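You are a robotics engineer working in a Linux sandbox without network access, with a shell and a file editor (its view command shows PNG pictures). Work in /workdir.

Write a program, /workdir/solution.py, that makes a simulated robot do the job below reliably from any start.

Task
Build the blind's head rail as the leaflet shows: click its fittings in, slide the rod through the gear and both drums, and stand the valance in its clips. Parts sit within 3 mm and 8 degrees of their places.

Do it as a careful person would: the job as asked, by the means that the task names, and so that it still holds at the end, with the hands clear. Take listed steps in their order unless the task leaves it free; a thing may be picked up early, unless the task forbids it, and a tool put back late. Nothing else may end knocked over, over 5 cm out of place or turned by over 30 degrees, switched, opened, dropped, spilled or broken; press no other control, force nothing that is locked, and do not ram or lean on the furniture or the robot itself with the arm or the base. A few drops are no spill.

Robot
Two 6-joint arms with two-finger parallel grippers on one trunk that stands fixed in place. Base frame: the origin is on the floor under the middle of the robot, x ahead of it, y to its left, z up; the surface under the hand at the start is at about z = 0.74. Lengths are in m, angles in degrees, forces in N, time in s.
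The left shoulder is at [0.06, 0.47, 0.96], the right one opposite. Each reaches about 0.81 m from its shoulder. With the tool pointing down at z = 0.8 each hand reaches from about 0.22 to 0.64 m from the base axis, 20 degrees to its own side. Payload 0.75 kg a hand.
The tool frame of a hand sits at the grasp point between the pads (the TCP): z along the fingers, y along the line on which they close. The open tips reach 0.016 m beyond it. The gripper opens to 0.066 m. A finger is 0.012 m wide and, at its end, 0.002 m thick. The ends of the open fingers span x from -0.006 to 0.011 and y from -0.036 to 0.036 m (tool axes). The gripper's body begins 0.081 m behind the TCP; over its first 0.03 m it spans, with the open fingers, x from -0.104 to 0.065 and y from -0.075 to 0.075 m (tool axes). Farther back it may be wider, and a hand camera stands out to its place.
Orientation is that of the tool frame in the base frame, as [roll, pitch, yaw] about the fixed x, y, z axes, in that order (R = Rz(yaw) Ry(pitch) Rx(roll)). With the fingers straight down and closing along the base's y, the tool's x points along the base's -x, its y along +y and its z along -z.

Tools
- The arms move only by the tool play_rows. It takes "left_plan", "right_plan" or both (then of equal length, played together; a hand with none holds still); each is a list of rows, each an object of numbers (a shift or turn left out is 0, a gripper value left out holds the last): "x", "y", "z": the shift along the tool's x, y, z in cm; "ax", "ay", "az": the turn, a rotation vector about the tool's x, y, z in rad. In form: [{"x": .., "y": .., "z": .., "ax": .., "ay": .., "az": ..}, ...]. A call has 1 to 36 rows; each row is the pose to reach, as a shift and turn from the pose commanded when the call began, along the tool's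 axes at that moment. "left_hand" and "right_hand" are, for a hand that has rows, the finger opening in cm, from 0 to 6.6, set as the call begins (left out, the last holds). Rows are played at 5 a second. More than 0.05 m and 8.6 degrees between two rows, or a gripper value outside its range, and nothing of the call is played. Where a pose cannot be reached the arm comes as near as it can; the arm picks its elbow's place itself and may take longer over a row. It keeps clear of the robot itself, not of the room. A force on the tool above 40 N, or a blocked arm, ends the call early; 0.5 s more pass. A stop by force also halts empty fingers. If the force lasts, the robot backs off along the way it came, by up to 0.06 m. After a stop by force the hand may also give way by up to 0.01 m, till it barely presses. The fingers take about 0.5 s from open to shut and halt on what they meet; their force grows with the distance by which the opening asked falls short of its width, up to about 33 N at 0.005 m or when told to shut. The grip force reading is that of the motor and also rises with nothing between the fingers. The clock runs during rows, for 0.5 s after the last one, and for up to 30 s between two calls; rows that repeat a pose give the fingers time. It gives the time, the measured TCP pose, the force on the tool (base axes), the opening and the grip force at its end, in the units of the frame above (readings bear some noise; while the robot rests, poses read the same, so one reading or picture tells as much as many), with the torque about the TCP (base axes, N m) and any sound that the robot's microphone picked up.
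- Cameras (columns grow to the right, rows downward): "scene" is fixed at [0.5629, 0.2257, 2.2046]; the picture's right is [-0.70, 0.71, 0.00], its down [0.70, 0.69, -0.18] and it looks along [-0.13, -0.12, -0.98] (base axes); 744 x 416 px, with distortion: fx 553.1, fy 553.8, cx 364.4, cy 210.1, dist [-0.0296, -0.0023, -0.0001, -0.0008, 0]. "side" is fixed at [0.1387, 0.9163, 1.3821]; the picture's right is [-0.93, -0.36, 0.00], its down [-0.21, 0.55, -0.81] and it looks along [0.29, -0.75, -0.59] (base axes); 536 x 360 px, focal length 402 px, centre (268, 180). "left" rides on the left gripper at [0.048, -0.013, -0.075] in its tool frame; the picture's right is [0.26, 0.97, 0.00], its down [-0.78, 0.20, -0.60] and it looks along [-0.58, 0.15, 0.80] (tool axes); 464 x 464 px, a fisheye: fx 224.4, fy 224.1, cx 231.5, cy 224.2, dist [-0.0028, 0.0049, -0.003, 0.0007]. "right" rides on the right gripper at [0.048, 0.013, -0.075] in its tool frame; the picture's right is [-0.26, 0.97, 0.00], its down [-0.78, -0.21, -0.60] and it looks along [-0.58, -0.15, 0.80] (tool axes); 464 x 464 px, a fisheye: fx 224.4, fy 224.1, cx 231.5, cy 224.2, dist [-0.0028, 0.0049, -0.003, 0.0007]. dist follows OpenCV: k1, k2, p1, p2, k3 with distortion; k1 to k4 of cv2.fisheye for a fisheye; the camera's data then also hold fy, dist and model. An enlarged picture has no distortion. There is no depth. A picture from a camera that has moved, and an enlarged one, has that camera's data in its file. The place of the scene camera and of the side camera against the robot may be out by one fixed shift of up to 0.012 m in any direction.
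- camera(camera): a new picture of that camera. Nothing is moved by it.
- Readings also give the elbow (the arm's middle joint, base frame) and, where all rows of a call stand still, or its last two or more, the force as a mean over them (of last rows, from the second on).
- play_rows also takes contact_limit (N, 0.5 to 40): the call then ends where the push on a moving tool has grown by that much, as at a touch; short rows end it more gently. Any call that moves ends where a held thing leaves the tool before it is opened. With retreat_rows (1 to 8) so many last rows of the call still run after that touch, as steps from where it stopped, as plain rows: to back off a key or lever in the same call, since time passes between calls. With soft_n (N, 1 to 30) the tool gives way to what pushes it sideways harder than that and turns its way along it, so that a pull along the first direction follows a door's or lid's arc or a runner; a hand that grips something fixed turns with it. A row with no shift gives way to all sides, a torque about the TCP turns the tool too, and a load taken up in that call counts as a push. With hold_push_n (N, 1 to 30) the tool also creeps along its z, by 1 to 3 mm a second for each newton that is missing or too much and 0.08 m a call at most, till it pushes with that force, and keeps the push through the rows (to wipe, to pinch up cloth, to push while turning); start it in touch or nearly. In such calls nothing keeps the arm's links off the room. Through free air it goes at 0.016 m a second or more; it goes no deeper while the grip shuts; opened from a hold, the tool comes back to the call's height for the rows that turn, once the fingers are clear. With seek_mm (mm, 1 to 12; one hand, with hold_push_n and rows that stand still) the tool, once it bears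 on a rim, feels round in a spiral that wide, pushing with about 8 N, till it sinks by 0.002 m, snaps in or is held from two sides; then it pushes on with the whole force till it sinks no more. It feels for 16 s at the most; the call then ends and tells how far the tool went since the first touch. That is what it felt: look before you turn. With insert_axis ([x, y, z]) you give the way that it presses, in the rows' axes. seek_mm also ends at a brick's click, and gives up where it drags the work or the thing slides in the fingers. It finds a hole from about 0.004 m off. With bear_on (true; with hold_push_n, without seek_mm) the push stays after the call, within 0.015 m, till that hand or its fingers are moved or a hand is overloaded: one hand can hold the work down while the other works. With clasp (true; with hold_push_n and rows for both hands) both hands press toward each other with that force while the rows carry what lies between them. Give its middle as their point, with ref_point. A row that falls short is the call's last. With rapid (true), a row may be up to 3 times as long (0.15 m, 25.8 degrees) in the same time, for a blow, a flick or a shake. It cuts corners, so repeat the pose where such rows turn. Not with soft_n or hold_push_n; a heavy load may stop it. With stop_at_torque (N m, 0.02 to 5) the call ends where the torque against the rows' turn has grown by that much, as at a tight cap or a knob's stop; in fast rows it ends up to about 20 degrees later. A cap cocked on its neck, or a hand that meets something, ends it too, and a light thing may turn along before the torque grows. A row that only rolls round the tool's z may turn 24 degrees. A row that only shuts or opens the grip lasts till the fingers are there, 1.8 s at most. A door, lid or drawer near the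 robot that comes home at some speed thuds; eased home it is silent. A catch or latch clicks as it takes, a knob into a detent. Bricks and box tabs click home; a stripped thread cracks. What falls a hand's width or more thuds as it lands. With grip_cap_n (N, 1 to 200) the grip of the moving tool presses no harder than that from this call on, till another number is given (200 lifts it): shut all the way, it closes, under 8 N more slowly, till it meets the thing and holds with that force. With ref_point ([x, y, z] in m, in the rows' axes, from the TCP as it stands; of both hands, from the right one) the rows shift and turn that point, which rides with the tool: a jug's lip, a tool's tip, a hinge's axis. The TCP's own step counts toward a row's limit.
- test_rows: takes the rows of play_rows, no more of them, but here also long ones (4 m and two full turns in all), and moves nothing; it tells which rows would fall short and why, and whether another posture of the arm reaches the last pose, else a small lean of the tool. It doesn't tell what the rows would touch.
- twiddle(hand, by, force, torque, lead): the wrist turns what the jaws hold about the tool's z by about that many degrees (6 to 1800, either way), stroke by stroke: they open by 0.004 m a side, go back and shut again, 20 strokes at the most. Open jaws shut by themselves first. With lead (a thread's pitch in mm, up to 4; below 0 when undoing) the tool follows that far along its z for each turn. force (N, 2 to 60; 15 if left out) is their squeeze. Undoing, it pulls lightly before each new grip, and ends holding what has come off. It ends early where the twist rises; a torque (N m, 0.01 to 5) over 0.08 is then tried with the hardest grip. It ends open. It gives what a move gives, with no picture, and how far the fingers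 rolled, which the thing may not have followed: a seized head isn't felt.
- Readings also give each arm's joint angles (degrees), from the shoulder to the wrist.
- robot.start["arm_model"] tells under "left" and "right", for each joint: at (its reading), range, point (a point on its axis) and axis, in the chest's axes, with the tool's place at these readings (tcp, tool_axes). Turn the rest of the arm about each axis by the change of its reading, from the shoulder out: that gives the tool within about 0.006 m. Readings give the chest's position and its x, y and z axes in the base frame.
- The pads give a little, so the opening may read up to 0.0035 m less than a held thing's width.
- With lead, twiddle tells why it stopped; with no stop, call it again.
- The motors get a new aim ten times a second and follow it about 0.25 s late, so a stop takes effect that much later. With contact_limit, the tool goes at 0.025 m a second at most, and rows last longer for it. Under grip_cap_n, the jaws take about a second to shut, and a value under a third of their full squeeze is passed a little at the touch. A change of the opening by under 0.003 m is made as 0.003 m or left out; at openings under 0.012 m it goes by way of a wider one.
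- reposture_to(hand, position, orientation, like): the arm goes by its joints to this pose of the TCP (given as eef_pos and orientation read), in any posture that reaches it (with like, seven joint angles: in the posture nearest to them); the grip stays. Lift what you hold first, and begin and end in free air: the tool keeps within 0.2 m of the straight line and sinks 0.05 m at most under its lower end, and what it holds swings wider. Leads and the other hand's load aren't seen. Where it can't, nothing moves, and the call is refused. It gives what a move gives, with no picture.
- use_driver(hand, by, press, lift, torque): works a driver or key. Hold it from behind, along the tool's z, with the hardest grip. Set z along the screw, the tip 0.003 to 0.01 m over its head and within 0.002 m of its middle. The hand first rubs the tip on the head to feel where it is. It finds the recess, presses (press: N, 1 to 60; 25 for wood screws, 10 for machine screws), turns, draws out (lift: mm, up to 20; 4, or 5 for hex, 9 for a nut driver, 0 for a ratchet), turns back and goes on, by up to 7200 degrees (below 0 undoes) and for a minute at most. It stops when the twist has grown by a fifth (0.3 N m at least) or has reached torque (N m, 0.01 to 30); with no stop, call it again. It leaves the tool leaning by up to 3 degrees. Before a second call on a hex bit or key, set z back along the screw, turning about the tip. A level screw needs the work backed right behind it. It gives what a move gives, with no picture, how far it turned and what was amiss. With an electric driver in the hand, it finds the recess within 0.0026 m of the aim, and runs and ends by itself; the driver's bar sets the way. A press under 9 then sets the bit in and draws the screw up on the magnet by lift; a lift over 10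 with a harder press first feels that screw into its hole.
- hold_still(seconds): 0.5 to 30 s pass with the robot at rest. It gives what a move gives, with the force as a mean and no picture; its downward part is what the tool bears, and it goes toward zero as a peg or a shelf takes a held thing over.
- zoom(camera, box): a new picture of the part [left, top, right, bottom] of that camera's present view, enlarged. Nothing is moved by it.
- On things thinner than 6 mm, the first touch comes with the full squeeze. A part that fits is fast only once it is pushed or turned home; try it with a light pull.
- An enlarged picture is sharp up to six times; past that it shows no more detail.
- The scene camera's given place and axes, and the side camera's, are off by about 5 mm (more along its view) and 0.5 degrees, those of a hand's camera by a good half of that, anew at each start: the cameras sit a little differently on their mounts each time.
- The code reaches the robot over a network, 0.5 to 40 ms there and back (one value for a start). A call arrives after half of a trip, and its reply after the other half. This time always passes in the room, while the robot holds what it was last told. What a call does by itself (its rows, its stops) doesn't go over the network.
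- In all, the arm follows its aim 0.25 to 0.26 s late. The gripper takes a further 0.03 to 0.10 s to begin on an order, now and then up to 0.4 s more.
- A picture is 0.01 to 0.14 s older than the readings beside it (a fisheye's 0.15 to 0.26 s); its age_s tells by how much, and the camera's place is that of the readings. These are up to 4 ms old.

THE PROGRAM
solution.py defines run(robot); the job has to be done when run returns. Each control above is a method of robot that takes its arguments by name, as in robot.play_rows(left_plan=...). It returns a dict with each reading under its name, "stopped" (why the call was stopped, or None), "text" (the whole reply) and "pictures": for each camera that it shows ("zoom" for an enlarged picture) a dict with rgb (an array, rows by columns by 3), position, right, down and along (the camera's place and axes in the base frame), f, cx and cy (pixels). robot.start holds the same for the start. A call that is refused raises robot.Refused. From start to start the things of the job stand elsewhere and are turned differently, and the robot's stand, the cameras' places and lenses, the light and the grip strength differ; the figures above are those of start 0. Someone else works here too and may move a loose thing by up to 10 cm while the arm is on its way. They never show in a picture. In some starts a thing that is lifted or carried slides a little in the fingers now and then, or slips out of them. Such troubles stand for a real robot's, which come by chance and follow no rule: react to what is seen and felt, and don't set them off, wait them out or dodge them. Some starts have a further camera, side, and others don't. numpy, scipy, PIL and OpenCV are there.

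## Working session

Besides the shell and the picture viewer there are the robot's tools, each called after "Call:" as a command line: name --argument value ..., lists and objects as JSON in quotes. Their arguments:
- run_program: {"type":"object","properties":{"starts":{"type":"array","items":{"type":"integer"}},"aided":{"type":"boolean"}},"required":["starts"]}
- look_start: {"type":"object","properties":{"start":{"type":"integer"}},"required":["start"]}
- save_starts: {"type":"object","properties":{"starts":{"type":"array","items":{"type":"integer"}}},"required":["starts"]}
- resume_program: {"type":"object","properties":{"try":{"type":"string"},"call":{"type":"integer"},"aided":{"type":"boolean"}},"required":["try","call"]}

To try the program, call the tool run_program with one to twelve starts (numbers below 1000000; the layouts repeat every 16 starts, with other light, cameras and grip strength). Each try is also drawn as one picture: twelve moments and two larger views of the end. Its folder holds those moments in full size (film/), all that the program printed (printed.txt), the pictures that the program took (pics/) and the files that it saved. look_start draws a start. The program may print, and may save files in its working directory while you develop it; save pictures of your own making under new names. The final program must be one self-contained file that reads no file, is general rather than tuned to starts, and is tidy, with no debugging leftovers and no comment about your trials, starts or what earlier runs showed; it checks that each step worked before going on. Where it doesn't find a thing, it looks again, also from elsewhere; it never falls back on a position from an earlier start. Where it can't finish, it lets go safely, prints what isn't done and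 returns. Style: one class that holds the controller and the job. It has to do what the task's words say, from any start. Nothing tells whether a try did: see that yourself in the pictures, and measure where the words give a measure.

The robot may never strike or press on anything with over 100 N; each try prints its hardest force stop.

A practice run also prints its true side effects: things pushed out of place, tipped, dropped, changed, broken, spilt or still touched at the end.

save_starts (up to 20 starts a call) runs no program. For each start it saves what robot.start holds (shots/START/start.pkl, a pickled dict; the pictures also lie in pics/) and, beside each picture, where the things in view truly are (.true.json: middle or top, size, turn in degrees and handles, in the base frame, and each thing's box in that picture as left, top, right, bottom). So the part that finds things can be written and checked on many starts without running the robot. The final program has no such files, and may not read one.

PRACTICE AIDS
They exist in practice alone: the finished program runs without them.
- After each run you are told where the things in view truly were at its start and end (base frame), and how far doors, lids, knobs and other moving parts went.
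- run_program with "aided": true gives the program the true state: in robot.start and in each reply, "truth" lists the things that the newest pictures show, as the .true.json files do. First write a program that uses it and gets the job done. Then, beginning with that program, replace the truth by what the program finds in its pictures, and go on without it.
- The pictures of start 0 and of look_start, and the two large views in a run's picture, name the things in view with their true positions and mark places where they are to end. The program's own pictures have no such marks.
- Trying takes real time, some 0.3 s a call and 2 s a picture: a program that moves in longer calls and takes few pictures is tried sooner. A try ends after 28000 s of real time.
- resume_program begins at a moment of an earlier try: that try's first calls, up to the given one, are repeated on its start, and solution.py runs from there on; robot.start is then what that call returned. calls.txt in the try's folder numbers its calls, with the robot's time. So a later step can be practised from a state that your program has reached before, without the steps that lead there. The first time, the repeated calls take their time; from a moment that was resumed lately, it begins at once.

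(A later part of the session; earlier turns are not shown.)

```bash
cd /workdir && cat src/e_find.py src/m_class.py
```

```text
# ---------------------------------------------------------------- finding things in a view from above

GRAIN = 0.8 * MM                            # the size of a pixel on the table
WORK_AREA = (0.15, 0.86, -0.46, 0.82)       # x from, x to, y from, y to


def overhead(views, area):
    """Joins pictures from one place, a list of (picture, camera pose), into one that looks straight down."""
    eye = views[0][1][:3, 3]
    xs, ys = np.arange(area[1], area[0], -GRAIN), np.arange(area[3], area[2], -GRAIN)
    grid = np.stack(np.broadcast_arrays(xs[:, None], ys[None], TABLE), -1)
    total, weights = np.zeros(grid.shape, np.float32), np.zeros(grid.shape[:2], np.float32)
    coarse = cv2.resize(grid, None, fx=0.25, fy=0.25, interpolation=cv2.INTER_AREA)
    for picture, camera in views:
        points = apply(inverse(camera), coarse)
        pixels = project(picture, points)
        inside = in_picture(picture, points, pixels, 1).astype(np.uint8)
        weight = np.minimum(cv2.distanceTransform(inside, cv2.DIST_L1, 3), 6) ** 2 * (picture['f'] / 1000) ** 8
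        pixels, weight = (cv2.resize(a.astype(np.float32), None, fx=4, fy=4) for a in (pixels, weight))
        window = np.s_[:min(len(xs), len(weight)), :min(len(ys), weight.shape[1])]
        total[window] += (sample(picture['rgb'], pixels) * weight[..., None])[window]
        weights[window] += weight[window]
    valid = weights > 0
    rgb = total / np.where(valid, weights, 1)[..., None]
    rgb[~valid] = np.median(rgb[::5, ::5][valid[::5, ::5]], axis=0)
    return dict(rgb=rgb, valid=valid, position=eye, right=-Y, down=-X, along=-Z, f=(eye[2] - TABLE) / GRAIN,
                cx=(ys[0] - eye[1]) / GRAIN + 0.5, cy=(xs[0] - eye[0]) / GRAIN + 0.5)


def spot_at(picture, camera, pixel, height):
    """The point on the table under the place, this high above it, that a pixel of a view from above shows."""
    ray = camera[:3, :3] @ (pixel[0] + 0.5 - picture['cx'], pixel[1] + 0.5 - picture['cy'], picture['f'])
    return camera[:3, 3] + ray * (TABLE + height - camera[2, 3]) / ray[2] - height * Z


def silhouette(picture, body, frame, mask=None, value=1):
    """The pixels that a body covers; its pose is given in the camera's frame."""
    mask = np.zeros(picture['rgb'].shape[:2], np.uint8) if mask is None else mask
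    for corners in np.split(project(picture, apply(frame, body.corners)), body.splits):
        cv2.fillConvexPoly(mask, cv2.convexHull(np.rint(np.clip(corners, -4000, 4000) * 8).astype(np.int32)), value, shift=3)
    return mask


def outline_matches(picture, camera, body, frames, reach, cell, others=()):
    """Slides each of these poses over the table, and gives the best place of each with how well its edges match."""
    if ('maps', cell) not in picture:
        maps = direction_maps(prepare(picture), np.s_[:, :], cell)
        maps = cv2.GaussianBlur(cv2.dilate(maps, np.ones((2, 2), np.uint8), anchor=(1, 1)), (0, 0), 0.8)
        picture['maps', cell] = np.ascontiguousarray((maps - 0.5 * cv2.blur(maps, (11, 11))).transpose(2, 0, 1))
    span, back, matches = int(reach / GRAIN / cell), inverse(camera), []
    maps = picture['maps', cell]
    for frame in frames:
        edges = edge_samples(picture, [(body, back @ frame), *others], 0, 3.0, 70)
        if len(edges.points) < 10:
            continue
        pixels, normals, _ = edge_geometry(picture, back @ frame, edges)
        directions = np.rint(np.arctan2(normals[:, 1], normals[:, 0]) * 8 / math.pi).astype(int) % 8
        score = np.zeros((2 * span + 1, 2 * span + 1), np.float32)
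        for (u, v), direction, weight in zip(((pixels + 0.5) / cell + 0.5).astype(int) - span, directions, edges.weight):
            patch = maps[direction, max(v, 0):max(v + 2 * span + 1, 0), max(u, 0):max(u + 2 * span + 1, 0)]
            score[max(-v, 0):max(-v, 0) + patch.shape[0], max(-u, 0):max(-u, 0) + patch.shape[1]] += np.float32(weight) * patch
        v, u = np.unravel_index(score.argmax(), score.shape)
        step = camera[:3, :2] @ (u - span, v - span) * cell * (camera[2, 3] - frame[2, 3] - 0.01) / picture['f']
        matches.append((score.max() / edges.weight.sum(), pose((*step[:2], 0)) @ frame))
    return sorted(matches, key=lambda match: -match[0])


def lying_spread(camera, frame, place, spin, lift=0.1, tilt=0.1):
    """The spread, in the camera's axes, of a pose that may be off along the table (mm, degrees)."""
    return np.kron(np.eye(2), camera[:3, :3].T) @ np.diag(np.array([place, place, lift, tilt, tilt, spin]) * np.repeat([MM, DEG], 3))


def tints(picture):
    """Each pixel's colour against the table's around it."""
    if 'tints' not in picture:
        red, green, blue = np.log(prepare(picture)['smooth'][::2, ::2] + 4).transpose(2, 0, 1)
        colour = np.stack([(red + green + blue) / 3, red - green, blue - green], -1)
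        valid = picture['valid'][::2, ::2]
        small, known = colour[::4, ::4], valid[::4, ::4]
        points = small[known][::7] / (0.25, 0.03, 0.04)
        table = np.broadcast_to(points[np.argmax([(np.abs(points - p).max(1) < 1).sum() for p in points[::20]]) * 20]
                                * (0.25, 0.03, 0.04), small.shape)
        for _ in range(2):
            weight = (known & (np.abs(small - table) < (0.35, 0.06, 0.08)).all(2)).astype(np.float32)[..., None]
            table = ((cv2.GaussianBlur(small * weight, (0, 0), 10) + 0.01 * table)
                     / (cv2.GaussianBlur(weight, (0, 0), 10)[..., None] + 0.01))
        picture['tints'] = (colour - cv2.resize(table.astype(np.float32), colour.shape[1::-1])) * valid[..., None]
    return picture['tints']


def likeness(picture, kind):
    """How much each pixel, at half the picture's size, has this kind's colour rather than the table's."""
    def distance(shade):
        return cv2.transform(((tints(picture) - shade[:3]) / shade[3:]) ** 2, np.ones((1, 3)))

    if kind.name not in picture:
        own = np.exp(-np.min([distance(shade) for shade in kind.tint], axis=0) / 4)
        picture[kind.name] = own * (1 - np.exp(-distance(np.float32([0, 0, 0, 0.25, 0.04, 0.05])) / 3))
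    return picture[kind.name]


def colour_spots(picture, camera, kind, free, most):
    """Places and turns at which a patch of this kind's colour and size stands out from what is around it."""
    field = cv2.resize((likeness(picture, kind) - 0.3 * kind.long) * free, None, fx=0.5, fy=0.5, interpolation=cv2.INTER_AREA)
    middle = np.array(field.shape[::-1]) * 2
    spot = spot_at(picture, camera, middle, 0)
    best, turns = np.zeros_like(field), np.zeros_like(field)
    for yaw in range(-126, -53, 4) if kind.long else range(0, 180, 30):
        shape = silhouette(picture, kind.body, inverse(camera) @ pose(spot) @ turn(Z, yaw) @ kind.rests[0])
        shape = cv2.resize(shape.astype(np.float32), field.shape[::-1], interpolation=cv2.INTER_AREA)
        ring = cv2.dilate(shape, np.ones((9, 9), np.uint8)) - cv2.dilate(shape, np.ones((3, 3), np.uint8))
        left, top, width, height = cv2.boundingRect(np.vstack([cv2.findNonZero(ring), [[middle // 4]]]).astype(np.int32))
        kernel = (shape / shape.sum() - ring / ring.sum())[top:top + height, left:left + width]
        score = cv2.filter2D(field, -1, kernel, anchor=tuple(int(v) for v in middle // 4 - (left, top)),
                             borderType=cv2.BORDER_CONSTANT)
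        turns[score > best], best = yaw, np.maximum(best, score)
    spots = []
    while len(spots) < most and best.max() > 0.08:
        v, u = np.unravel_index(best.argmax(), best.shape)
        spots.append((spot_at(picture, camera, (4 * u + 2, 4 * v + 2), 0), float(turns[v, u])))
        cv2.circle(best, (int(u), int(v)), 9, 0, -1)
    return spots


def near_board(known, point):
    """Whether a small thing at this point may be lying on the board or leaning on it."""
    return any(body is BOARD.body and (np.abs(apply(inverse(frame), point)[:2]) < body.high[:2] + 0.028).all()
               for body, frame in known)


def sighting(picture, camera, kind, spot, yaw, known, free):
    """The pose near a spot in which this kind of thing explains the picture best, or None."""
    back, best = inverse(camera), None
    others = [(body, back @ frame) for body, frame in known if body is not BOARD.body
              and np.linalg.norm(apply(frame, body.centre) - spot) < body.radius + 0.1]
    yaws = yaw + np.arange(-6, 6.1, 1) if kind.long else range(0, 180 if kind.rolls else 360, 10)
    leaning = not kind.long and near_board(known, spot)
    for rest in kind.rests:
        frames = [pose(spot + leaning * 0.003 * Z) @ turn(Z, angle) @ rest for angle in yaws]
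        matches = outline_matches(picture, camera, kind.body, frames, 0.06 if kind.long else 0.02, 2, others)
        for match, frame in matches[:6 if leaning else 3]:
            if match < 0.15 or (best and match < 0.8 * best.match):
                break
            spread = lying_spread(camera, frame, 2, 1 if kind.long else 6, *((3, 10) if leaning else ()))
            fit = fit_edges(picture, [(kind.body, back @ frame), *others], 1, spread, leaning or kind.long)
            if fit is not None:
                shape = silhouette(picture, kind.body, fit.frames[0])
                colour = float(likeness(picture, kind)[(shape[::2, ::2] > 0) & free].sum() / (shape[::2, ::2].sum() + 1))
                merit = math.sqrt(fit.amount[0]) * (fit.found[0] - 0.22) * min(colour / 0.35, 1)
                if best is None or merit > best.merit:
                    best = Record(kind=kind, frame=camera @ fit.frames[0], found=fit.found[0], colour=colour, merit=merit,
                                  match=match, shape=shape, leaning=leaning)
    return best


def find_things(picture, camera, wanted, known):
    """Looks for the wanted kinds (one entry for each thing) apart from the known things, a list of (body, pose)."""
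    wanted, taken = list(wanted), np.zeros(picture['rgb'].shape[:2], np.uint8)
    under, margin = taken.copy(), np.ones((5, 5), np.uint8)
    for body, frame in known:
        silhouette(picture, body, inverse(camera) @ frame, under if body is BOARD.body else taken)
    colour = tints(picture)
    wooden = (cv2.dilate(under, margin)[::2, ::2] > 0) & (colour[..., 1] < 0.2 - 0.17 * colour[..., 0]) & (colour[..., 2] < 0)
    free = ((cv2.dilate(taken, margin) == 0) & picture['valid'])[::2, ::2] & ~wooden
    sightings = [sighting(picture, camera, kind, spot, yaw, known, free) for kind in {id(kind): kind for kind in wanted}.values()
                 for spot, yaw in colour_spots(picture, camera, kind, free, 2 if kind.long else 6)]
    found = []
    for seen in sorted(filter(None, sightings), key=lambda seen: -seen.merit):
        fresh = (seen.shape > taken).sum() > 0.6 * seen.shape.sum()
        if fresh and seen.merit > 1.2 and any(kind is seen.kind for kind in wanted):
            wanted.pop([kind is seen.kind for kind in wanted].index(True))
            taken |= seen.shape
            found.append(seen)
    return found


# ---------------------------------------------------------------- the job

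DOUBT_UNITS = np.repeat([MM, DEG], 3)
JOINT_PLAY = np.array([0.04, 0.04, 0.05, 0.08, 0.08, 0.1]) * DEG
ARM_DOUBT = np.concatenate([np.array([1.6, 0.8, 0.8, 3, 3, 3]) * DEG, JOINT_PLAY, (3, 3, 3, 0.3, 0.3, 0) * DOUBT_UNITS])
FEELERS = [(0, 0), (0, 0), (1, 0), (-1, 0), (0, 1), (0, -1)]        # where to aim, try after try, at a gap
# A view is: metres along the rail, reach, height, and the hand's roll, pitch and spin.
CALIBRATION_VIEWS = [(-0.2, 0.42, 0.24, 0, 0, 0), (0, 0.52, 0.19, -20, -15, -130), (-0.1, 0.36, 0.17, 20, -25, -40),
                     (-0.25, 0.5, 0.16, 15, 10, 60), (-0.05, 0.45, 0.18, -15, -20, 150)]


class HeadRailJob:
    """Drives both arms, keeps track of where everything is, and builds the head rail."""

    def __init__(self, robot):
        self.robot, self.clicks = robot, 0
        self.covariance, self.nodes = np.zeros((0, 0)), []
        self.arms = [Record(name=name, side=side, at=self.grow(ARM_DOUBT), errors=np.zeros(18), joints=np.zeros(6),
                            chain=arm_chain(robot.start['arm_model'][name], robot.start['chest position']),
                            drag=FRICTION.copy(), opening=OPEN, held=None, parked=False, finger_views=0, lens=robot.start['pictures'][name])
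                     for name, side in (('left', 1), ('right', -1))]
        self.read(robot.start)
        for arm in self.arms:
            mount = inverse(arm.reading) @ camera_pose(robot.start['pictures'][arm.name])
            arm.camera = self.add_node(mount, arm, (3, 3, 3, 0.3, 0.3, 0.3))
        self.scene = self.add_node(pose(robot.start['pictures']['scene']['position'], np.array([-Y, -X, -Z]).T), None,
                                   (7, 7, 10, 0.5, 0.5, 0.5))
        self.things = [self.add_node(pose((0.35, 0.15, TABLE)), None, np.zeros(6), kind=kind, lost=True, step=None)
                       for kind in [RAIL, BOARD, REST, LEAFLET, ROD, VALANCE, *FITTINGS] for _ in range(kind.count)]
        self.rail = self.thing_of(RAIL)

    # ------------------------------------------------------------ driving the arms

    def read(self, reply):
        """Takes in a reply's readings; the joint angles are sharpened by the finer reading of the tool's pose."""
        weight = np.array([1 / (0.05 * MM)] * 3 + [1 / (0.04 * DEG)] * 3)
        for arm in self.arms:
            if arm.name + '_eef_pos' in reply:
                axes = Rotation.from_euler('xyz', reply[arm.name + '_orientation'], degrees=True).as_matrix()
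                arm.reading = pose(reply[arm.name + '_eef_pos'], axes)
                q = np.array(reply[arm.name + '_joint angles'])[USED_JOINTS] * arm.chain.signs * DEG
                rates = joint_rates(arm.chain, q, arm.reading[:3, 3]) * weight[:, None]
                miss = gap(arm.reading, forward(arm.chain, q)) * weight
                self.note_joints(arm, q + np.linalg.solve(rates.T @ rates + np.eye(6) * weight[3] ** 2, rates.T @ miss))
                arm.width = reply[arm.name + '_grip_width']
        self.clicks += sum('snap' in line for line in reply['text'].splitlines() if line.startswith('heard'))
        return reply

    def take_over(self, arm):
        """Sets the arm's aim to where it stands, so that the commanded pose is known again."""
        arm.aim = arm.joints - sag(arm.chain, arm.joints)
        arm.command, like = forward(arm.chain, arm.aim), np.zeros(7)
        like[USED_JOINTS] = arm.aim * arm.chain.signs / DEG
        angles = Rotation.from_matrix(arm.command[:3, :3]).as_euler('xyz', degrees=True)
        try:
            self.read(self.robot.reposture_to(hand=arm.name, position=arm.command[:3, 3].tolist(),
                                              orientation=angles.tolist(), like=like.tolist()))
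        except self.robot.Refused:
            arm.aim, arm.command = arm.joints, arm.reading

    def play(self, arm, aims, opening=None):
        """Sends the motors through these joint aims. Raises RuntimeError if the robot stops on the way."""
        steps, aim, command = [], arm.aim, arm.command
        for goal in aims:
            goal = np.clip(goal, arm.chain.low + 0.3 * DEG, arm.chain.high - 0.3 * DEG)
            count = 1
            while True:
                between = [aim + (goal - aim) * (k + 1) / count for k in range(count)]
                frames = [forward(arm.chain, q) for q in between]
                moves = np.array([gap(b, a) for a, b in zip([command] + frames, frames)])
                excess = max(np.linalg.norm(moves[:, :3], axis=1).max() / 0.04,
                             np.linalg.norm(moves[:, 3:], axis=1).max() / (8 * DEG),
                             np.abs(goal - aim).max() / count / (10 * DEG))
                if excess <= 1:
                    break
                count = math.ceil(count * excess)
            steps += zip(between, frames)
            aim, command = goal, frames[-1]
        if opening is not None:
            arm.opening = min(max(opening, 0.0), OPEN)
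        while steps:
            rows, back = [], inverse(arm.command)
            while steps and len(rows) < 36:
                step = gap(back @ steps[0][1], np.eye(4))
                if np.linalg.norm(step[3:]) > 165 * DEG:
                    break
                rows.append(dict(zip(('x', 'y', 'z', 'ax', 'ay', 'az'), (step * (100, 100, 100, 1, 1, 1)).tolist())))
                arm.aim, arm.command = steps.pop(0)
            order = {arm.name + '_plan': rows}
            if opening is not None:
                order[arm.name + '_hand'], opening = float(100 * arm.opening), None
            stopped = self.read(self.robot.play_rows(**order))['stopped']
            if stopped:
                self.take_over(arm)
                raise RuntimeError(f'the {arm.name} arm was stopped: {stopped}')

    def follow(self, arm, path, opening=None, rest=1):
        """Moves through these joint readings, with each aim set ahead by the joint's friction and sag."""
        aims, before, lead = [], arm.joints, np.zeros(6)
        for q in path:
            lead = np.clip(lead + 8 * (q - before), -FRICTION, arm.drag)
            aims.append(q + lead - sag(arm.chain, q))
            before = q
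        self.play(arm, aims + aims[-1:] * rest + [aims[-1] - lead], opening)

    def trace(self, arm, tools, point=None, opening=None):
        """Moves the tool through these poses, with most care for one of its points.

        The big joints stick, so those that would hardly move are left at rest and the wrist makes up for them.
        """
        path, start = self.joints_for(arm, np.array(tools)), arm.joints
        rates = joint_rates(arm.chain, path[-1], apply(tools[-1], TIP[:3, 3] if point is None else point))
        idle = (np.arange(6) < 3) & (np.abs(path - start).max(0) * np.linalg.norm(rates[:3], axis=0) < 2 * MM)
        rates *= np.array([1, 1, 0.4, 0.03, 0.03, 0.1])[:, None]
        path[:, ~idle] += (path - start)[:, idle] @ (np.linalg.pinv(rates[:, ~idle]) @ rates[:, idle]).T
        path[:, idle] = start[idle]
        self.follow(arm, path, opening)
        if path[-1, 1] - start[1] > 1.5 * DEG and abs(path[-1, 1] - arm.joints[1]) < 0.45 * DEG:
            arm.drag[1] = np.clip(arm.drag[1] + 0.5 * (path[-1, 1] - arm.joints[1]), 0.4 * DEG, DEG)

    def glide(self, arm, tool, step=12 * MM, point=None, opening=None):
        """Moves the tool straight to this pose, by this much in each row and gently at the end."""
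        here = self.place(arm)
        way = gap(tool, here)
        count = math.ceil(max(np.linalg.norm(way[:3]) / step, np.linalg.norm(way[3:]) / (5 * DEG), 1))
        self.trace(arm, [nudge(here, way * share) for share in (*(np.arange(1, count) / count), 1 - 0.3 / count, 1)], point, opening)

    def sink(self, arm, tool, step, point=None):
        """Lines the tool up over this pose, then lowers it plumb into it."""
        for _ in range(3):
            height = gap(self.place(arm), tool)[2]
            miss = self.joints_for(arm, pose(height * Z) @ tool) - arm.joints
            if np.abs(miss[[0, 2]] * (0.5, 0.4)).max() < 1.5 * MM and abs(miss[5]) < DEG:
                break
            self.trace(arm, [pose(height * Z) @ tool], point)
        heights = np.linspace(height, 0, math.ceil(abs(height) / step) + 1)
        self.trace(arm, [pose(up * Z) @ tool for up in heights], point)

    def set_fingers(self, arm, opening):
        self.play(arm, [arm.aim] * 3, opening)

    def bear_down(self, arm, force, point, rows=5):
        """Builds up this force (base axes) at a point, from where the arm stands, and lets it go again."""
        start = arm.joints - sag(arm.chain, arm.joints)
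        torques = joint_rates(arm.chain, arm.joints, point)[:3].T @ force
        self.play(arm, [start + GIVE * torques * min(k / rows, 1) for k in range(1, rows + 3)])
        self.follow(arm, [arm.joints], rest=0)
```

```bash
cd /workdir && cat src/n_know.py src/o_see.py
```

```text
    # ------------------------------------------------------------ knowing where things are
    #
    # One Kalman filter holds the arms' joint errors, the cameras' places and the things' poses. Cameras and things
    # are nodes: each has a frame in its parent, which is the room (None), an arm's tool or another thing.

    def grow(self, spreads):
        """Adds independent errors to the filter and gives the index of the first."""
        at = len(self.covariance)
        self.covariance = np.pad(self.covariance, (0, len(spreads)))
        self.covariance[at:, at:] = np.diag(np.square(spreads))
        return at

    def add_node(self, frame, parent, doubt, **more):
        self.nodes.append(Record(at=self.grow(doubt * DOUBT_UNITS), frame=frame, parent=parent, **more))
        return self.nodes[-1]

    def loosen(self, node, doubt, pivot=None):
        """Allows for an unseen movement of this size: mm and degrees, in the parent's axes, about the pivot."""
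        span, spread = slice(node.at, node.at + 6), np.diag(doubt * DOUBT_UNITS)
        if pivot is not None:
            spread[:3] += cross_matrix(pivot - node.frame[:3, 3]) @ spread[3:]
        self.covariance[span, span] += spread @ spread.T

    def note_joints(self, arm, q):
        """Takes new joint readings. A joint that has moved has taken up its play anew."""
        kept = np.exp(-np.abs(q - arm.joints) / (3 * DEG))
        offsets, play, foot = np.split(arm.at + np.arange(15), [6, 12])
        arm.errors[6:12] *= kept
        self.covariance[play] *= kept[:, None]
        self.covariance[:, play] *= kept
        self.covariance[play, play] += (1 - kept ** 2) * JOINT_PLAY ** 2
        self.covariance[offsets, offsets] += np.abs(q - arm.joints) * (0.03 * DEG) ** 2
        self.covariance[foot, foot] += np.abs(q - arm.joints)[:5].sum() * (0.2 * MM) ** 2
        arm.joints = q

    @staticmethod
    def footing(arm):
        """How the whole arm stands apart from where it is said to."""
        return nudge(pose(arm.chain.shoulder), arm.errors[12:]) @ pose(-arm.chain.shoulder)

    def tool_at(self, arm, q):
        """Where the tool truly is at these joint readings."""
        return self.footing(arm) @ forward(arm.chain, q + arm.errors[:6] + arm.errors[6:12])

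    def joints_for(self, arm, tools):
        """The joint readings at which the tool truly has these poses."""
        return solve_joints(arm.chain, inverse(self.footing(arm)) @ tools) - arm.errors[:6] - arm.errors[6:12]

    def place(self, node):
        if node is None:
            return np.eye(4)
        if node in self.arms:
            return self.tool_at(node, node.joints)
        return self.place(node.parent) @ node.frame

    def rates(self, node, point):
        """How the filter's errors nudge a frame at this point that rides on the node."""
        out = np.zeros((6, len(self.covariance)))
        while node is not None and node not in self.arms:
            if node.at is not None:
                parent = self.place(node.parent)
                out[:, node.at:node.at + 6] = np.kron(np.eye(2), parent[:3, :3])
                out[:3, node.at + 3:node.at + 6] = cross_matrix(apply(parent, node.frame[:3, 3]) - point) @ parent[:3, :3]
            node = node.parent
        if node is not None:
            out[:, node.at:node.at + 12] = np.tile(joint_rates(node.chain, node.joints + node.errors[:6], point), 2)
            out[:, node.at + 12:node.at + 18] = np.eye(6)
            out[:3, node.at + 15:node.at + 18] = cross_matrix(node.chain.shoulder - point)
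        return out

    def relative_rates(self, node, other):
        """How the filter's errors nudge the node as seen from the other one."""
        point = self.place(node)[:3, 3]
        return np.kron(np.eye(2), self.place(other)[:3, :3].T) @ (self.rates(node, point) - self.rates(other, point))

    def relative(self, node, other):
        return inverse(self.place(other)) @ self.place(node)

    def thing_of(self, kind):
        return next(thing for thing in self.things if thing.kind is kind)

    def middle_of(self, thing):
        return apply(self.place(thing), thing.kind.body.centre)

    def restate(self, thing, parent, frame, doubt, rates=None):
        """Gives the thing this pose in the parent; its errors are rates @ the filter's errors, plus the doubt."""
        span = slice(thing.at, thing.at + 6)
        rates = np.zeros((6, len(self.covariance))) if rates is None else rates
        thing.frame, thing.parent = frame, parent
        self.covariance[span] = rates @ self.covariance
        self.covariance[:, span] = self.covariance @ rates.T
        self.loosen(thing, doubt)

    def attach(self, thing, parent, doubt):
        """From now on the thing rides on this parent."""
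        self.restate(thing, parent, self.relative(thing, parent), doubt, self.relative_rates(thing, parent))

    def sighted(self, thing, camera, frame, doubt):
        """The camera has shown the thing lying on the table in this pose, so the camera's errors are in it."""
        middle = apply(frame, thing.kind.body.centre)
        ray, keep = middle - self.place(camera)[:3, 3], np.diag([1.0, 1, 1, 0, 0, 1])
        keep[:3, 2] -= ray / ray[2]
        self.restate(thing, None, frame, doubt, keep @ self.rates(camera, middle))

    def update(self, rates, information, pull):
        """Takes in a measurement of rates @ errors, given by its information and its pull."""
        spread = self.covariance @ rates.T
        gain = spread @ np.linalg.inv(np.eye(len(rates)) + information @ rates @ spread)
        step = gain @ pull
        self.covariance -= gain @ information @ spread.T
        self.covariance = (self.covariance + self.covariance.T) / 2
        for arm in self.arms:
            arm.errors += step[arm.at:arm.at + 18]
        for node in self.nodes:
            node.frame = nudge(node.frame, step[node.at:node.at + 6])

    # ------------------------------------------------------------ measuring in pictures

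    def fingers(self, arm):
        return [Record(side=side, at=None, parent=arm, frame=pose(side * arm.width / 2 * Y), kind=Record(body=body))
                for side, body in zip((1, -1), FINGERS)]

    def screens(self, camera, but=()):
        """All that may hide a thing from this camera, as (body, pose in the room)."""
        found = [(thing.kind.body, self.place(thing)) for thing in self.things if thing not in but and not thing.lost]
        for arm in self.arms:
            if camera.parent is arm:
                found.append((PALM, self.place(arm)))
                for finger, root in zip(self.fingers(arm), FINGER_ROOTS):
                    found += [(body, self.place(finger)) for body in (root, finger.kind.body)
                              if all(body is not thing.kind.body for thing in but)]
        return found + [(PLATFORM, np.eye(4))]

    def fit(self, picture, camera, things):
        """Fits these things together to the picture, within what the filter allows. Nothing is learnt yet."""
        back = inverse(self.place(camera))
        rates = np.vstack([self.relative_rates(thing, camera) for thing in things])
        floor = np.concatenate([np.repeat([0.12 * MM + 0.0006 * np.linalg.norm(self.relative(thing, camera)[:3, 3]),
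                                           0.1 * MM / thing.kind.body.radius], 3) for thing in things]) ** 2
        sizes, axes = np.linalg.eigh(1.5 * rates @ self.covariance @ rates.T + np.diag(floor))
        items = [(thing.kind.body, back @ self.place(thing)) for thing in things]
        fit = fit_edges(picture, items + [(body, back @ frame) for body, frame in self.screens(camera, things)],
                        len(things), axes * np.sqrt(sizes))
        if fit is not None:
            fit.rates, fit.floor = rates, floor
            fit.step = np.concatenate([gap(frame, item[1]) for frame, item in zip(fit.frames, items)])
        return fit

    def learn(self, fit, good):
        """Takes the fitted poses of the good things into the filter."""
        used = np.repeat(good, 6)
        information = fit.information * np.outer(used, used)
        soften = np.linalg.inv(np.eye(len(used)) + information * fit.floor)
        self.update(fit.rates, soften @ information, soften @ (fit.gradient * used + information @ fit.step))

    def in_view(self, picture, camera, thing):
        """How many pixels of this thing's edges the picture should show."""
        back = inverse(self.place(camera))
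        items = [(thing.kind.body, self.place(thing))] + self.screens(camera, [thing])
        return 5 * edge_samples(picture, [(body, back @ frame) for body, frame in items], 0, 5.0, 400).weight.sum()

    def measure(self, picture, camera, things, least=0.3):
        """Measures these things together. Tells for each whether the picture shows it where it is expected."""
        fit = self.fit(picture, camera, things)
        if fit is None:
            return np.zeros(len(things), bool)
        good = (fit.found > least) & (fit.amount > 15)
        self.learn(fit, good)
        for thing, found in zip(things, fit.found):
            thing.found = found
        return good

    # ------------------------------------------------------------ looking

    def snap(self, camera, box=None):
        if box is None:
            return self.read(self.robot.camera(camera=camera))['pictures'][camera]
        return self.read(self.robot.zoom(camera=camera, box=[int(side) for side in box]))['pictures']['zoom']

    def close_up(self, arm, middle):
        """An enlarged picture from the hand's camera around this point."""
        point, size = apply(inverse(self.place(arm.camera)), middle), np.array(arm.lens['rgb'].shape[1::-1])
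        part = size * np.clip(0.12 / np.linalg.norm(point), 0.2, 0.5)
        corner = np.clip(project(arm.lens, point) - part / 2, 0, size - part)
        return self.snap(arm.name, (*corner, *(corner + part)))

    def look(self, arm, things, middle=None, more=3):
        """Measures these things, and some around them, with the hand's camera; enlarged if a middle is given."""
        picture = self.snap(arm.name) if middle is None else self.close_up(arm, middle)
        if not arm.held and arm.finger_views < 12:
            arm.finger_views += 1
            self.measure(picture, arm.camera, self.fingers(arm))
        for thing in things:
            self.notice_shift(picture, arm.camera, thing)
        others = [thing for thing in self.things if thing not in things and not thing.lost and thing.kind is not LEAFLET]
        shown = np.array([self.in_view(picture, arm.camera, thing) for thing in others])
        others = [others[k] for k in np.argsort(-shown)[:more] if shown[k] > 80]
        return self.measure(picture, arm.camera, things + others)[:len(things)] if things + others else []

    def notice_shift(self, picture, camera, thing):
        """Lets the thing's pose go if the picture shows it clearly better some way off: slid in the fingers, or pushed."""
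        expected, before = self.fit(picture, camera, [thing]), self.covariance.copy()
        if expected is None or expected.amount[0] < 25:
            return
        spin = 0.2 / thing.kind.body.radius
        if thing.parent in self.arms:
            self.loosen(thing, (3, 0.2, 3, 0.5, 4 + spin / 2, 0.5), TIP[:3, 3])
        else:
            self.loosen(thing, (5, 5, 0, 0, 0, spin))
        moved = self.fit(picture, camera, [thing])
        if moved is not None and moved.found[0] > max(expected.found[0] + 0.08, 0.3) and moved.amount[0] > 0.7 * expected.amount[0]:
            self.learn(moved, [True])
        else:
            self.covariance = before

    def calibrate(self, arm):
        """Looks at the work from several sides, which shows how far the arm is from its readings."""
        for along, reach, height, roll, pitch, spin in CALIBRATION_VIEWS:
            facing = self.viewpoint(arm, apply(self.place(self.rail), (along * arm.side, 0, 0)), reach, height)
            self.go_to(arm, facing @ turn(Y, pitch) @ turn(X, -roll) @ turn(Z, spin))
            self.look(arm, [], more=10)

    # ------------------------------------------------------------ searching

    @staticmethod
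    def viewpoint(arm, point, reach=0.55, height=0.15):
        """The pose in which the hand looks down on this point, or toward it if it is out of reach."""
        x, y, _ = point - arm.chain.shoulder
        return (pose((*arm.chain.shoulder[:2], TABLE + height)) @ turn(Z, math.atan2(y, x) / DEG)
                @ pose(np.clip(math.hypot(x, y), 0.25, reach) * X) @ DOWN)

    def hover_over(self, point):
        """Brings the nearer hand's camera over this point, and gives that arm."""
        arm = self.arms[int(point[1] < 0)]
        self.go_to(arm, self.viewpoint(arm, point), None if arm.held else OPEN)
        return arm

    def scene_view(self, area):
        """The table from above, with this area of it taken in enlarged pictures."""
        whole = self.snap('scene')
        camera, size = camera_pose(whole), np.array(whole['rgb'].shape[1::-1])
        pixels = project(whole, apply(inverse(camera), box(np.arange(*area[:2], 0.01), np.arange(*area[2:], 0.01), (TABLE + 0.01,))))
        pixels, pictures = pixels[((pixels > 0) & (pixels < size)).all(1)], [whole]
        tile = size * min(GRAIN * whole['f'] / (camera[2, 3] - TABLE), 1)

        def corners(values, k):
            count = math.ceil((np.ptp(values) + 6) / (tile[k] - 6))
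            return np.clip(np.linspace(values.min() - 3, values.max() + 3 - tile[k], count), 0, size[k] - tile[k])

        for top in corners(pixels[:, 1], 1) if len(pixels) else ():
            for left in corners(pixels[np.abs(pixels[:, 1] - top - tile[1] / 2) <= tile[1] / 2 + 4, 0], 0):
                pictures.append(self.snap('scene', (left, top, left + tile[0], top + tile[1])))
        return overhead([(picture, camera_pose(picture)) for picture in pictures], WORK_AREA)

    def take_note(self, thing, seen, camera):
        doubt = (2, 2, 3, 8, 8, 3) if seen.leaning else (2, 1, 0.1, 0.1, 0.1, 0.3) if seen.kind.long else (0.8, 0.8, 0.1, 0.1, 0.1, 2)
        self.sighted(thing, camera, seen.frame, doubt)
        thing.lost = False

    def refind(self, view, things, hidden):
        """Finds these things anew in the scene camera's view. Those that it doesn't show are left as they were."""
        things, known = list(things), self.obstacles(things + hidden)
        for seen in find_things(view, self.place(self.scene), [thing.kind for thing in things], known):
            middle = apply(seen.frame, seen.kind.body.centre)
            distance, thing = min(((np.linalg.norm(self.middle_of(thing) - middle), thing) for thing in things
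                                   if thing.kind is seen.kind), key=lambda one: one[0])
            things.remove(thing)
            if thing.lost or distance > 8 * MM:
                self.take_note(thing, seen, self.scene)

    def survey(self):
        """Takes both arms out of the way and finds all loose things with the scene camera, the large ones first."""
        for arm in self.arms:
            self.park(arm)
        view, rest = self.scene_view((0.17, 0.78, -0.42, 0.8)), self.thing_of(REST)
        first = rest.lost
        self.refind(view, [self.rail, self.thing_of(BOARD), rest], self.things)
        for kind, frame in ON_REST if first and not rest.lost else ():
            self.restate(self.thing_of(kind), rest, frame, (1.5, 1.5, 0.3, 0.1, 0.2, 0.4))
            self.thing_of(kind).lost = False
        small = [thing for thing in self.things if thing.kind in FITTINGS and thing.parent is None]
        self.refind(view, [thing for thing in self.things if thing.lost and thing.kind in (LEAFLET, ROD, VALANCE)], small)
        self.refind(view, small, [])

    def inspect(self, thing, spot):
        """Looks closely for the thing around this spot, in whatever way it may lie. Tells whether it is there."""
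        arm, thing.lost = self.hover_over(spot), True
        self.look(arm, [])
        camera, reach = self.place(arm.camera), 0.12 + thing.kind.body.radius
        view = overhead([(self.snap(arm.name), camera), (self.close_up(arm, spot), camera)],
                        (spot[0] - reach, spot[0] + reach, spot[1] - reach, spot[1] + reach))
        for seen in find_things(view, camera_pose(view), [thing.kind], self.screens(arm.camera)):
            self.take_note(thing, seen, arm.camera)
            thing.lost = not self.look(arm, [thing], self.middle_of(thing))[0]
        return not thing.lost

    def search(self, thing):
        """Looks for a lost thing where it was last, then where the scene camera shows it, then all over the table."""
        last = self.middle_of(thing) * (1, 1, 0) + TABLE * Z
        if self.inspect(thing, last):
            return
        self.survey()
        if not thing.lost and self.inspect(thing, self.middle_of(thing)):
            return
        spots = box((0.27, 0.44, 0.6), np.arange(-0.35, 0.72, 0.175), (TABLE,))
        if not any(self.inspect(thing, spot) for spot in spots[np.argsort(np.linalg.norm(spots - last, axis=1))]):
            raise RuntimeError(f'the {thing.kind.name} is nowhere to be seen')
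```

```bash
cd /workdir && cat src/p_plan.py src/q_moves.py
```

```text
    # ------------------------------------------------------------ planning

    def obstacles(self, but=()):
        return [(thing.kind.body, self.place(thing)) for thing in self.things
                if thing not in but and not thing.lost] + [(PLATFORM, np.eye(4))]

    def posture_cost(self, arm, tools):
        """What it costs to bring the tool to these poses from above."""
        lean = np.arccos(np.clip(-tools[..., 2, 2], -1, 1)) / (45 * DEG)
        return (np.maximum(*(strain(arm.chain, self.joints_for(arm, shift(z=up) @ tools)) for up in (0, 70)))
                + 0.6 * lean ** 2 + np.where(np.abs(tools[..., 2, 1]) < 0.36, 8 * tools[..., 2, 1] ** 2, np.inf))

    @staticmethod
    def opening_for(tool, width, obstacles, own, least):
        """The best opening with which to come down around a thing or to leave it, and what its tightness costs."""
        shut, best = hand_room(tool, width, obstacles), (np.inf, width)
        for slack in (16 * MM, 10 * MM, 6 * MM, 3.5 * MM):
            opening = min(max(width + slack, 0.0125), OPEN)
            if shut > 0.3 * MM and slack >= least:
                room = min(shut, hand_room(tool, opening, obstacles))
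                around = min(hand_room(shift(z=up) @ tool, opening, [own]) for up in (0, 8, 16))
                if min(room, around) > 0.3 * MM:
                    tight = (max(1 - room / (4 * MM), 0) ** 2 * 1.5 + max(1 - around / least, 0) ** 2)
                    best = min(best, (tight - slack, opening))
        return best

    def free_spots(self, thing, most=24):
        """Places on the table, among the things that lie on it, where there is room to put this one down."""
        others = self.obstacles([thing])
        feet = np.vstack([apply(frame, body.corners) for body, frame in others[:-1]] + [self.table_marks])
        edges = ConvexHull(feet[feet[:, 2] < TABLE + 0.01, :2]).equations
        grid = box(np.arange(*WORK_AREA[:2], 0.01), np.arange(*WORK_AREA[2:], 0.01), (TABLE + 0.003,))
        grid = grid[(grid[:, :2] @ edges[:, :2].T + edges[:, 2]).max(1) < -0.03]
        room = np.minimum(clearance(grid, others, 0.08), clearance(grid + 0.015 * Z, others, 0.08))
        room -= thing.kind.body.radius + 0.004
        spots = []
        while len(spots) < most and room.max() > 0:
            spots.append(grid[np.argmax(room - 0.01 * np.linalg.norm(grid - self.place(self.rail)[:3, 3], axis=1) - (room <= 0))])
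            room[np.linalg.norm(grid - spots[-1], axis=1) < 0.05] = -1
        return np.array(spots).reshape(-1, 3) * (1, 1, 0) + TABLE * Z

    def plan(self, thing, goals, detours=False):
        """The first leg of the cheapest way to bring the thing into one of these poses, or None.

        A way may put the thing down on the table, once or twice, to turn it over or to pass it to the other hand.
        A hold is an arm with a grip at a station, which is a pose of the thing; station 0 is where the thing is now.
        """
        kind, holder = thing.kind, thing.parent if thing.parent in self.arms else None
        tools, widths, costs = kind.grips.tools, kind.grips.widths, kind.grips.costs
        if holder:
            tools, widths, costs = np.vstack([tools, [inverse(thing.frame)]]), np.append(widths, holder.gripped), np.append(costs, 0)
        groups = [self.place(thing)[None], np.array(goals)]
        if detours:
            spots = self.free_spots(thing)
            groups += [np.array([pose(spot) @ turn(Z, yaw) @ rest for spot in spots for yaw in range(0, 360, 20)])
                       for rest in kind.rests[:kind.steady] if len(spots)]
        stations, holds, first = np.vstack(groups), [], 0
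        for number, frames in enumerate(groups):
            usable = np.arange(len(tools))
            if number != 1:
                usable = usable[[hand_room(frames[0] @ tool, width, []) > MM for tool, width in zip(tools, widths)]]
            for side, arm in enumerate(self.arms):
                cost = self.posture_cost(arm, frames[:, None] @ tools[usable]) + costs[usable] / 2
                at, grip = np.nonzero(np.isfinite(cost))
                holds.append(np.array([first + at, 2 * usable[grip] + side, cost[at, grip]]))
            first += len(frames)
        holds = np.hstack(holds)
        if holder:
            holds = np.column_stack([(0, 2 * len(tools) - 2 + self.arms.index(holder), 0), holds[:, holds[0] > 0]])
        at, grip, cost = holds[0].astype(int), holds[1].astype(int), holds[2]
        final, obstacles, openings = (at > 0) & (at <= len(goals)), self.obstacles([thing]), {0: None} if holder else {}

        def examine(k):
            frame, way = stations[at[k]], grip[k] // 2
            tight, openings[k] = self.opening_for(frame @ tools[way], widths[way], obstacles, (kind.body, frame),
                                                  (3 if final[k] else 5) * MM)
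            cost[k] += tight

        def cheapest(values, keys):
            return np.flatnonzero(keys)[np.argmin(values[keys])]

        for k in np.flatnonzero(at <= len(goals))[bool(holder):] if detours else ():
            examine(k)
        for _ in range(1500):
            taken, legs = np.where(at == 0, cost, np.inf), []
            for _ in range(3 if detours else 1):
                by_grip, by_station = np.full(2 * len(tools), np.inf), np.full(len(stations), np.inf)
                np.minimum.at(by_grip, grip, taken)
                put = by_grip[grip] + cost
                legs.append((taken, put))
                np.minimum.at(by_station, at, np.where(at > len(goals), put, np.inf))
                taken = by_station[at] + cost + 1.5
            totals = [put[final].min(initial=np.inf) for _, put in legs]
            if not np.isfinite(min(totals)):
                return None
            way, ends = [], final
            for taken, put in legs[np.argmin(totals)::-1]:
                way.insert(0, cheapest(put, ends))
                way.insert(0, cheapest(taken, grip == grip[way[0]]))
                ends = at == at[way[0]]
            fresh = [k for k in way if k not in openings]
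            if not fresh:
                pick, put = way[:2]
                return Record(arm=self.arms[grip[pick] % 2], grip=tools[grip[pick] // 2], width=widths[grip[pick] // 2],
                              opening=openings[pick], frame=stations[at[put]], release=openings[put], final=final[put],
                              cost=min(totals), legs=len(way) // 2)
            for k in set(fresh):
                examine(k)
        return None

    def next_leg(self, thing, goals):
        direct = self.plan(thing, goals)
        return direct if direct and direct.cost < 2.5 else self.plan(thing, goals, True)

    # ------------------------------------------------------------ moving about

    def moving_points(self, arm, tool):
        """Points on the hand and on what it holds, with the tool in this pose."""
        points = hand_points(tool, arm.width)
        if arm.held:
            body = arm.held.kind.body
            points = np.vstack([points, apply(tool @ arm.held.frame, np.vstack([body.corners, body.points[::12]]))])
        return points

    def raised(self, arm, tool):
        """This pose of the tool, lifted to the cruising height."""
        return pose(max(CRUISE - self.moving_points(arm, tool)[:, 2].min(), 0) * Z) @ tool

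    def travel(self, arm, goal, opening=None):
        """Swings the arm to these joint readings, with the shoulder lifted wherever the way would be too low."""
        if self.moving_points(arm, self.place(arm))[:, 2].min() < CRUISE - 0.012:
            self.rise(arm)
        way, obstacles = goal - arm.joints, self.obstacles([arm.held])
        count = math.ceil(np.abs(way / (np.array([3.2, 3.2, 4, 6, 6, 6.5]) * DEG)).max()) + 2
        shares = np.cumsum(np.minimum(np.minimum(np.arange(count), np.arange(count)[::-1]) + 1, 3))
        path, lifts = arm.joints + way * (shares / shares[-1])[:, None], np.zeros(count)

        def spare(q):
            points = self.moving_points(arm, self.tool_at(arm, q))
            return min(points[:, 2].min() - CRUISE + 0.005, clearance(points, obstacles, 0.03).min() - 0.02)

        least = min(spare(arm.joints), spare(goal), 0) - MM
        for k, q in enumerate(path[:-1]):
            while lifts[k] < 40 * DEG and spare(q - lifts[k] * np.eye(6)[1]) < least:
                lifts[k] += DEG
        path[:-1, 1] -= np.maximum(lifts - 1.5 * DEG * np.abs(np.arange(count) - np.arange(count)[:, None]), 0).max(1)[:-1]
        arm.parked = False
        self.follow(arm, path, opening, rest=2)

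    def park(self, arm):
        if not arm.parked:
            self.travel(arm, np.array([75 * arm.side, -30, 115, 0, 95, 0]) * DEG, None if arm.held else OPEN)
            arm.parked = True

    def go_to(self, arm, tool, opening=None):
        """Brings the tool over this pose, at least at the cruising height, with the other arm out of the way."""
        self.park(self.arms[arm.side > 0])
        self.travel(arm, self.joints_for(arm, self.raised(arm, tool)), opening)

    # ------------------------------------------------------------ picking up and putting down

    def rise(self, arm):
        self.glide(arm, self.raised(arm, self.place(arm)), 9 * MM)

    def holds(self, arm):
        return arm.gripped - 4.5 * MM < arm.width < arm.gripped + 2 * MM

    def take_hold(self, arm, thing, tool, width):
        """Comes down around the thing to this pose and shuts the fingers. The thing then rides on the tool."""
        over = apply(self.place(thing), thing.kind.body.corners)[:, 2].max() - hand_points(tool, arm.opening)[:, 2].min()
        self.glide(arm, pose((over + 0.004) * Z) @ tool)
        self.sink(arm, tool, 7 * MM)
        if np.linalg.norm(gap(tool @ TIP, self.place(arm) @ TIP)[:3]) > 1.5 * MM:
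            self.glide(arm, tool)
        opening, arm.gripped = arm.opening, width
        self.set_fingers(arm, 0)
        if not self.holds(arm):
            self.set_fingers(arm, opening)
            thing.lost = True
            raise RuntimeError(f'the fingers missed the {thing.kind.name}')
        arm.held, arm.way_back = thing, Record(arm=arm, frame=self.place(thing), release=opening)
        missed = gap(inverse(self.place(arm) @ TIP) @ tool @ TIP, np.eye(4)) * (1, 0, 1, 0, 1, 0)
        self.restate(thing, arm, nudge(TIP, missed) @ inverse(tool @ TIP) @ self.place(thing), np.zeros(6))
        self.loosen(thing, (0.8, 0.3, 0.8, 1, 0.5, 0.4) if thing.kind.long else (1.2, 0.3, 1.2, 1, 4, 1), TIP[:3, 3])

    def pick(self, thing, leg):
        arm = leg.arm
        self.go_to(arm, self.place(thing) @ leg.grip, leg.opening)
        if not self.look(arm, [thing], None if thing.kind.long else self.middle_of(thing))[0]:
            thing.lost = True
            raise RuntimeError(f'the {thing.kind.name} is not where it was')
        self.take_hold(arm, thing, self.place(thing) @ leg.grip, leg.width)
        self.rise(arm)
        self.look(arm, [thing], apply(self.place(arm), TIP[:3, 3]), 0)
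        if not self.holds(arm):
            raise RuntimeError(f'the {thing.kind.name} has slipped from the fingers')

    def let_go(self, arm, opening):
        self.set_fingers(arm, opening)
        arm.held = None

    def put_down(self, thing, leg):
        arm = leg.arm
        self.go_to(arm, leg.frame @ inverse(thing.frame))
        self.look(arm, [thing], apply(self.place(arm), TIP[:3, 3]))
        tool = leg.frame @ inverse(thing.frame)
        self.glide(arm, shift(z=25 if thing.kind.long else 8) @ tool)
        self.sink(arm, shift(z=-1.5) @ tool, 4 * MM)
        self.let_go(arm, leg.release)
        self.sighted(thing, arm.camera, leg.frame, (1.5, 1.5, 0.1, 0.1, 0.1, 0.1 / thing.kind.body.radius))
        self.rise(arm)

    def recover(self):
        """After a trouble: lifts the hands, notes what has left them, and puts back what they still hold."""
        for arm in self.arms:
            if arm.held and not self.holds(arm):
                self.attach(arm.held, None, np.zeros(6))
                arm.held.lost, arm.held = True, None
            self.rise(arm)
        for arm in self.arms:
            if arm.held:
                self.put_down(arm.held, arm.way_back)
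```

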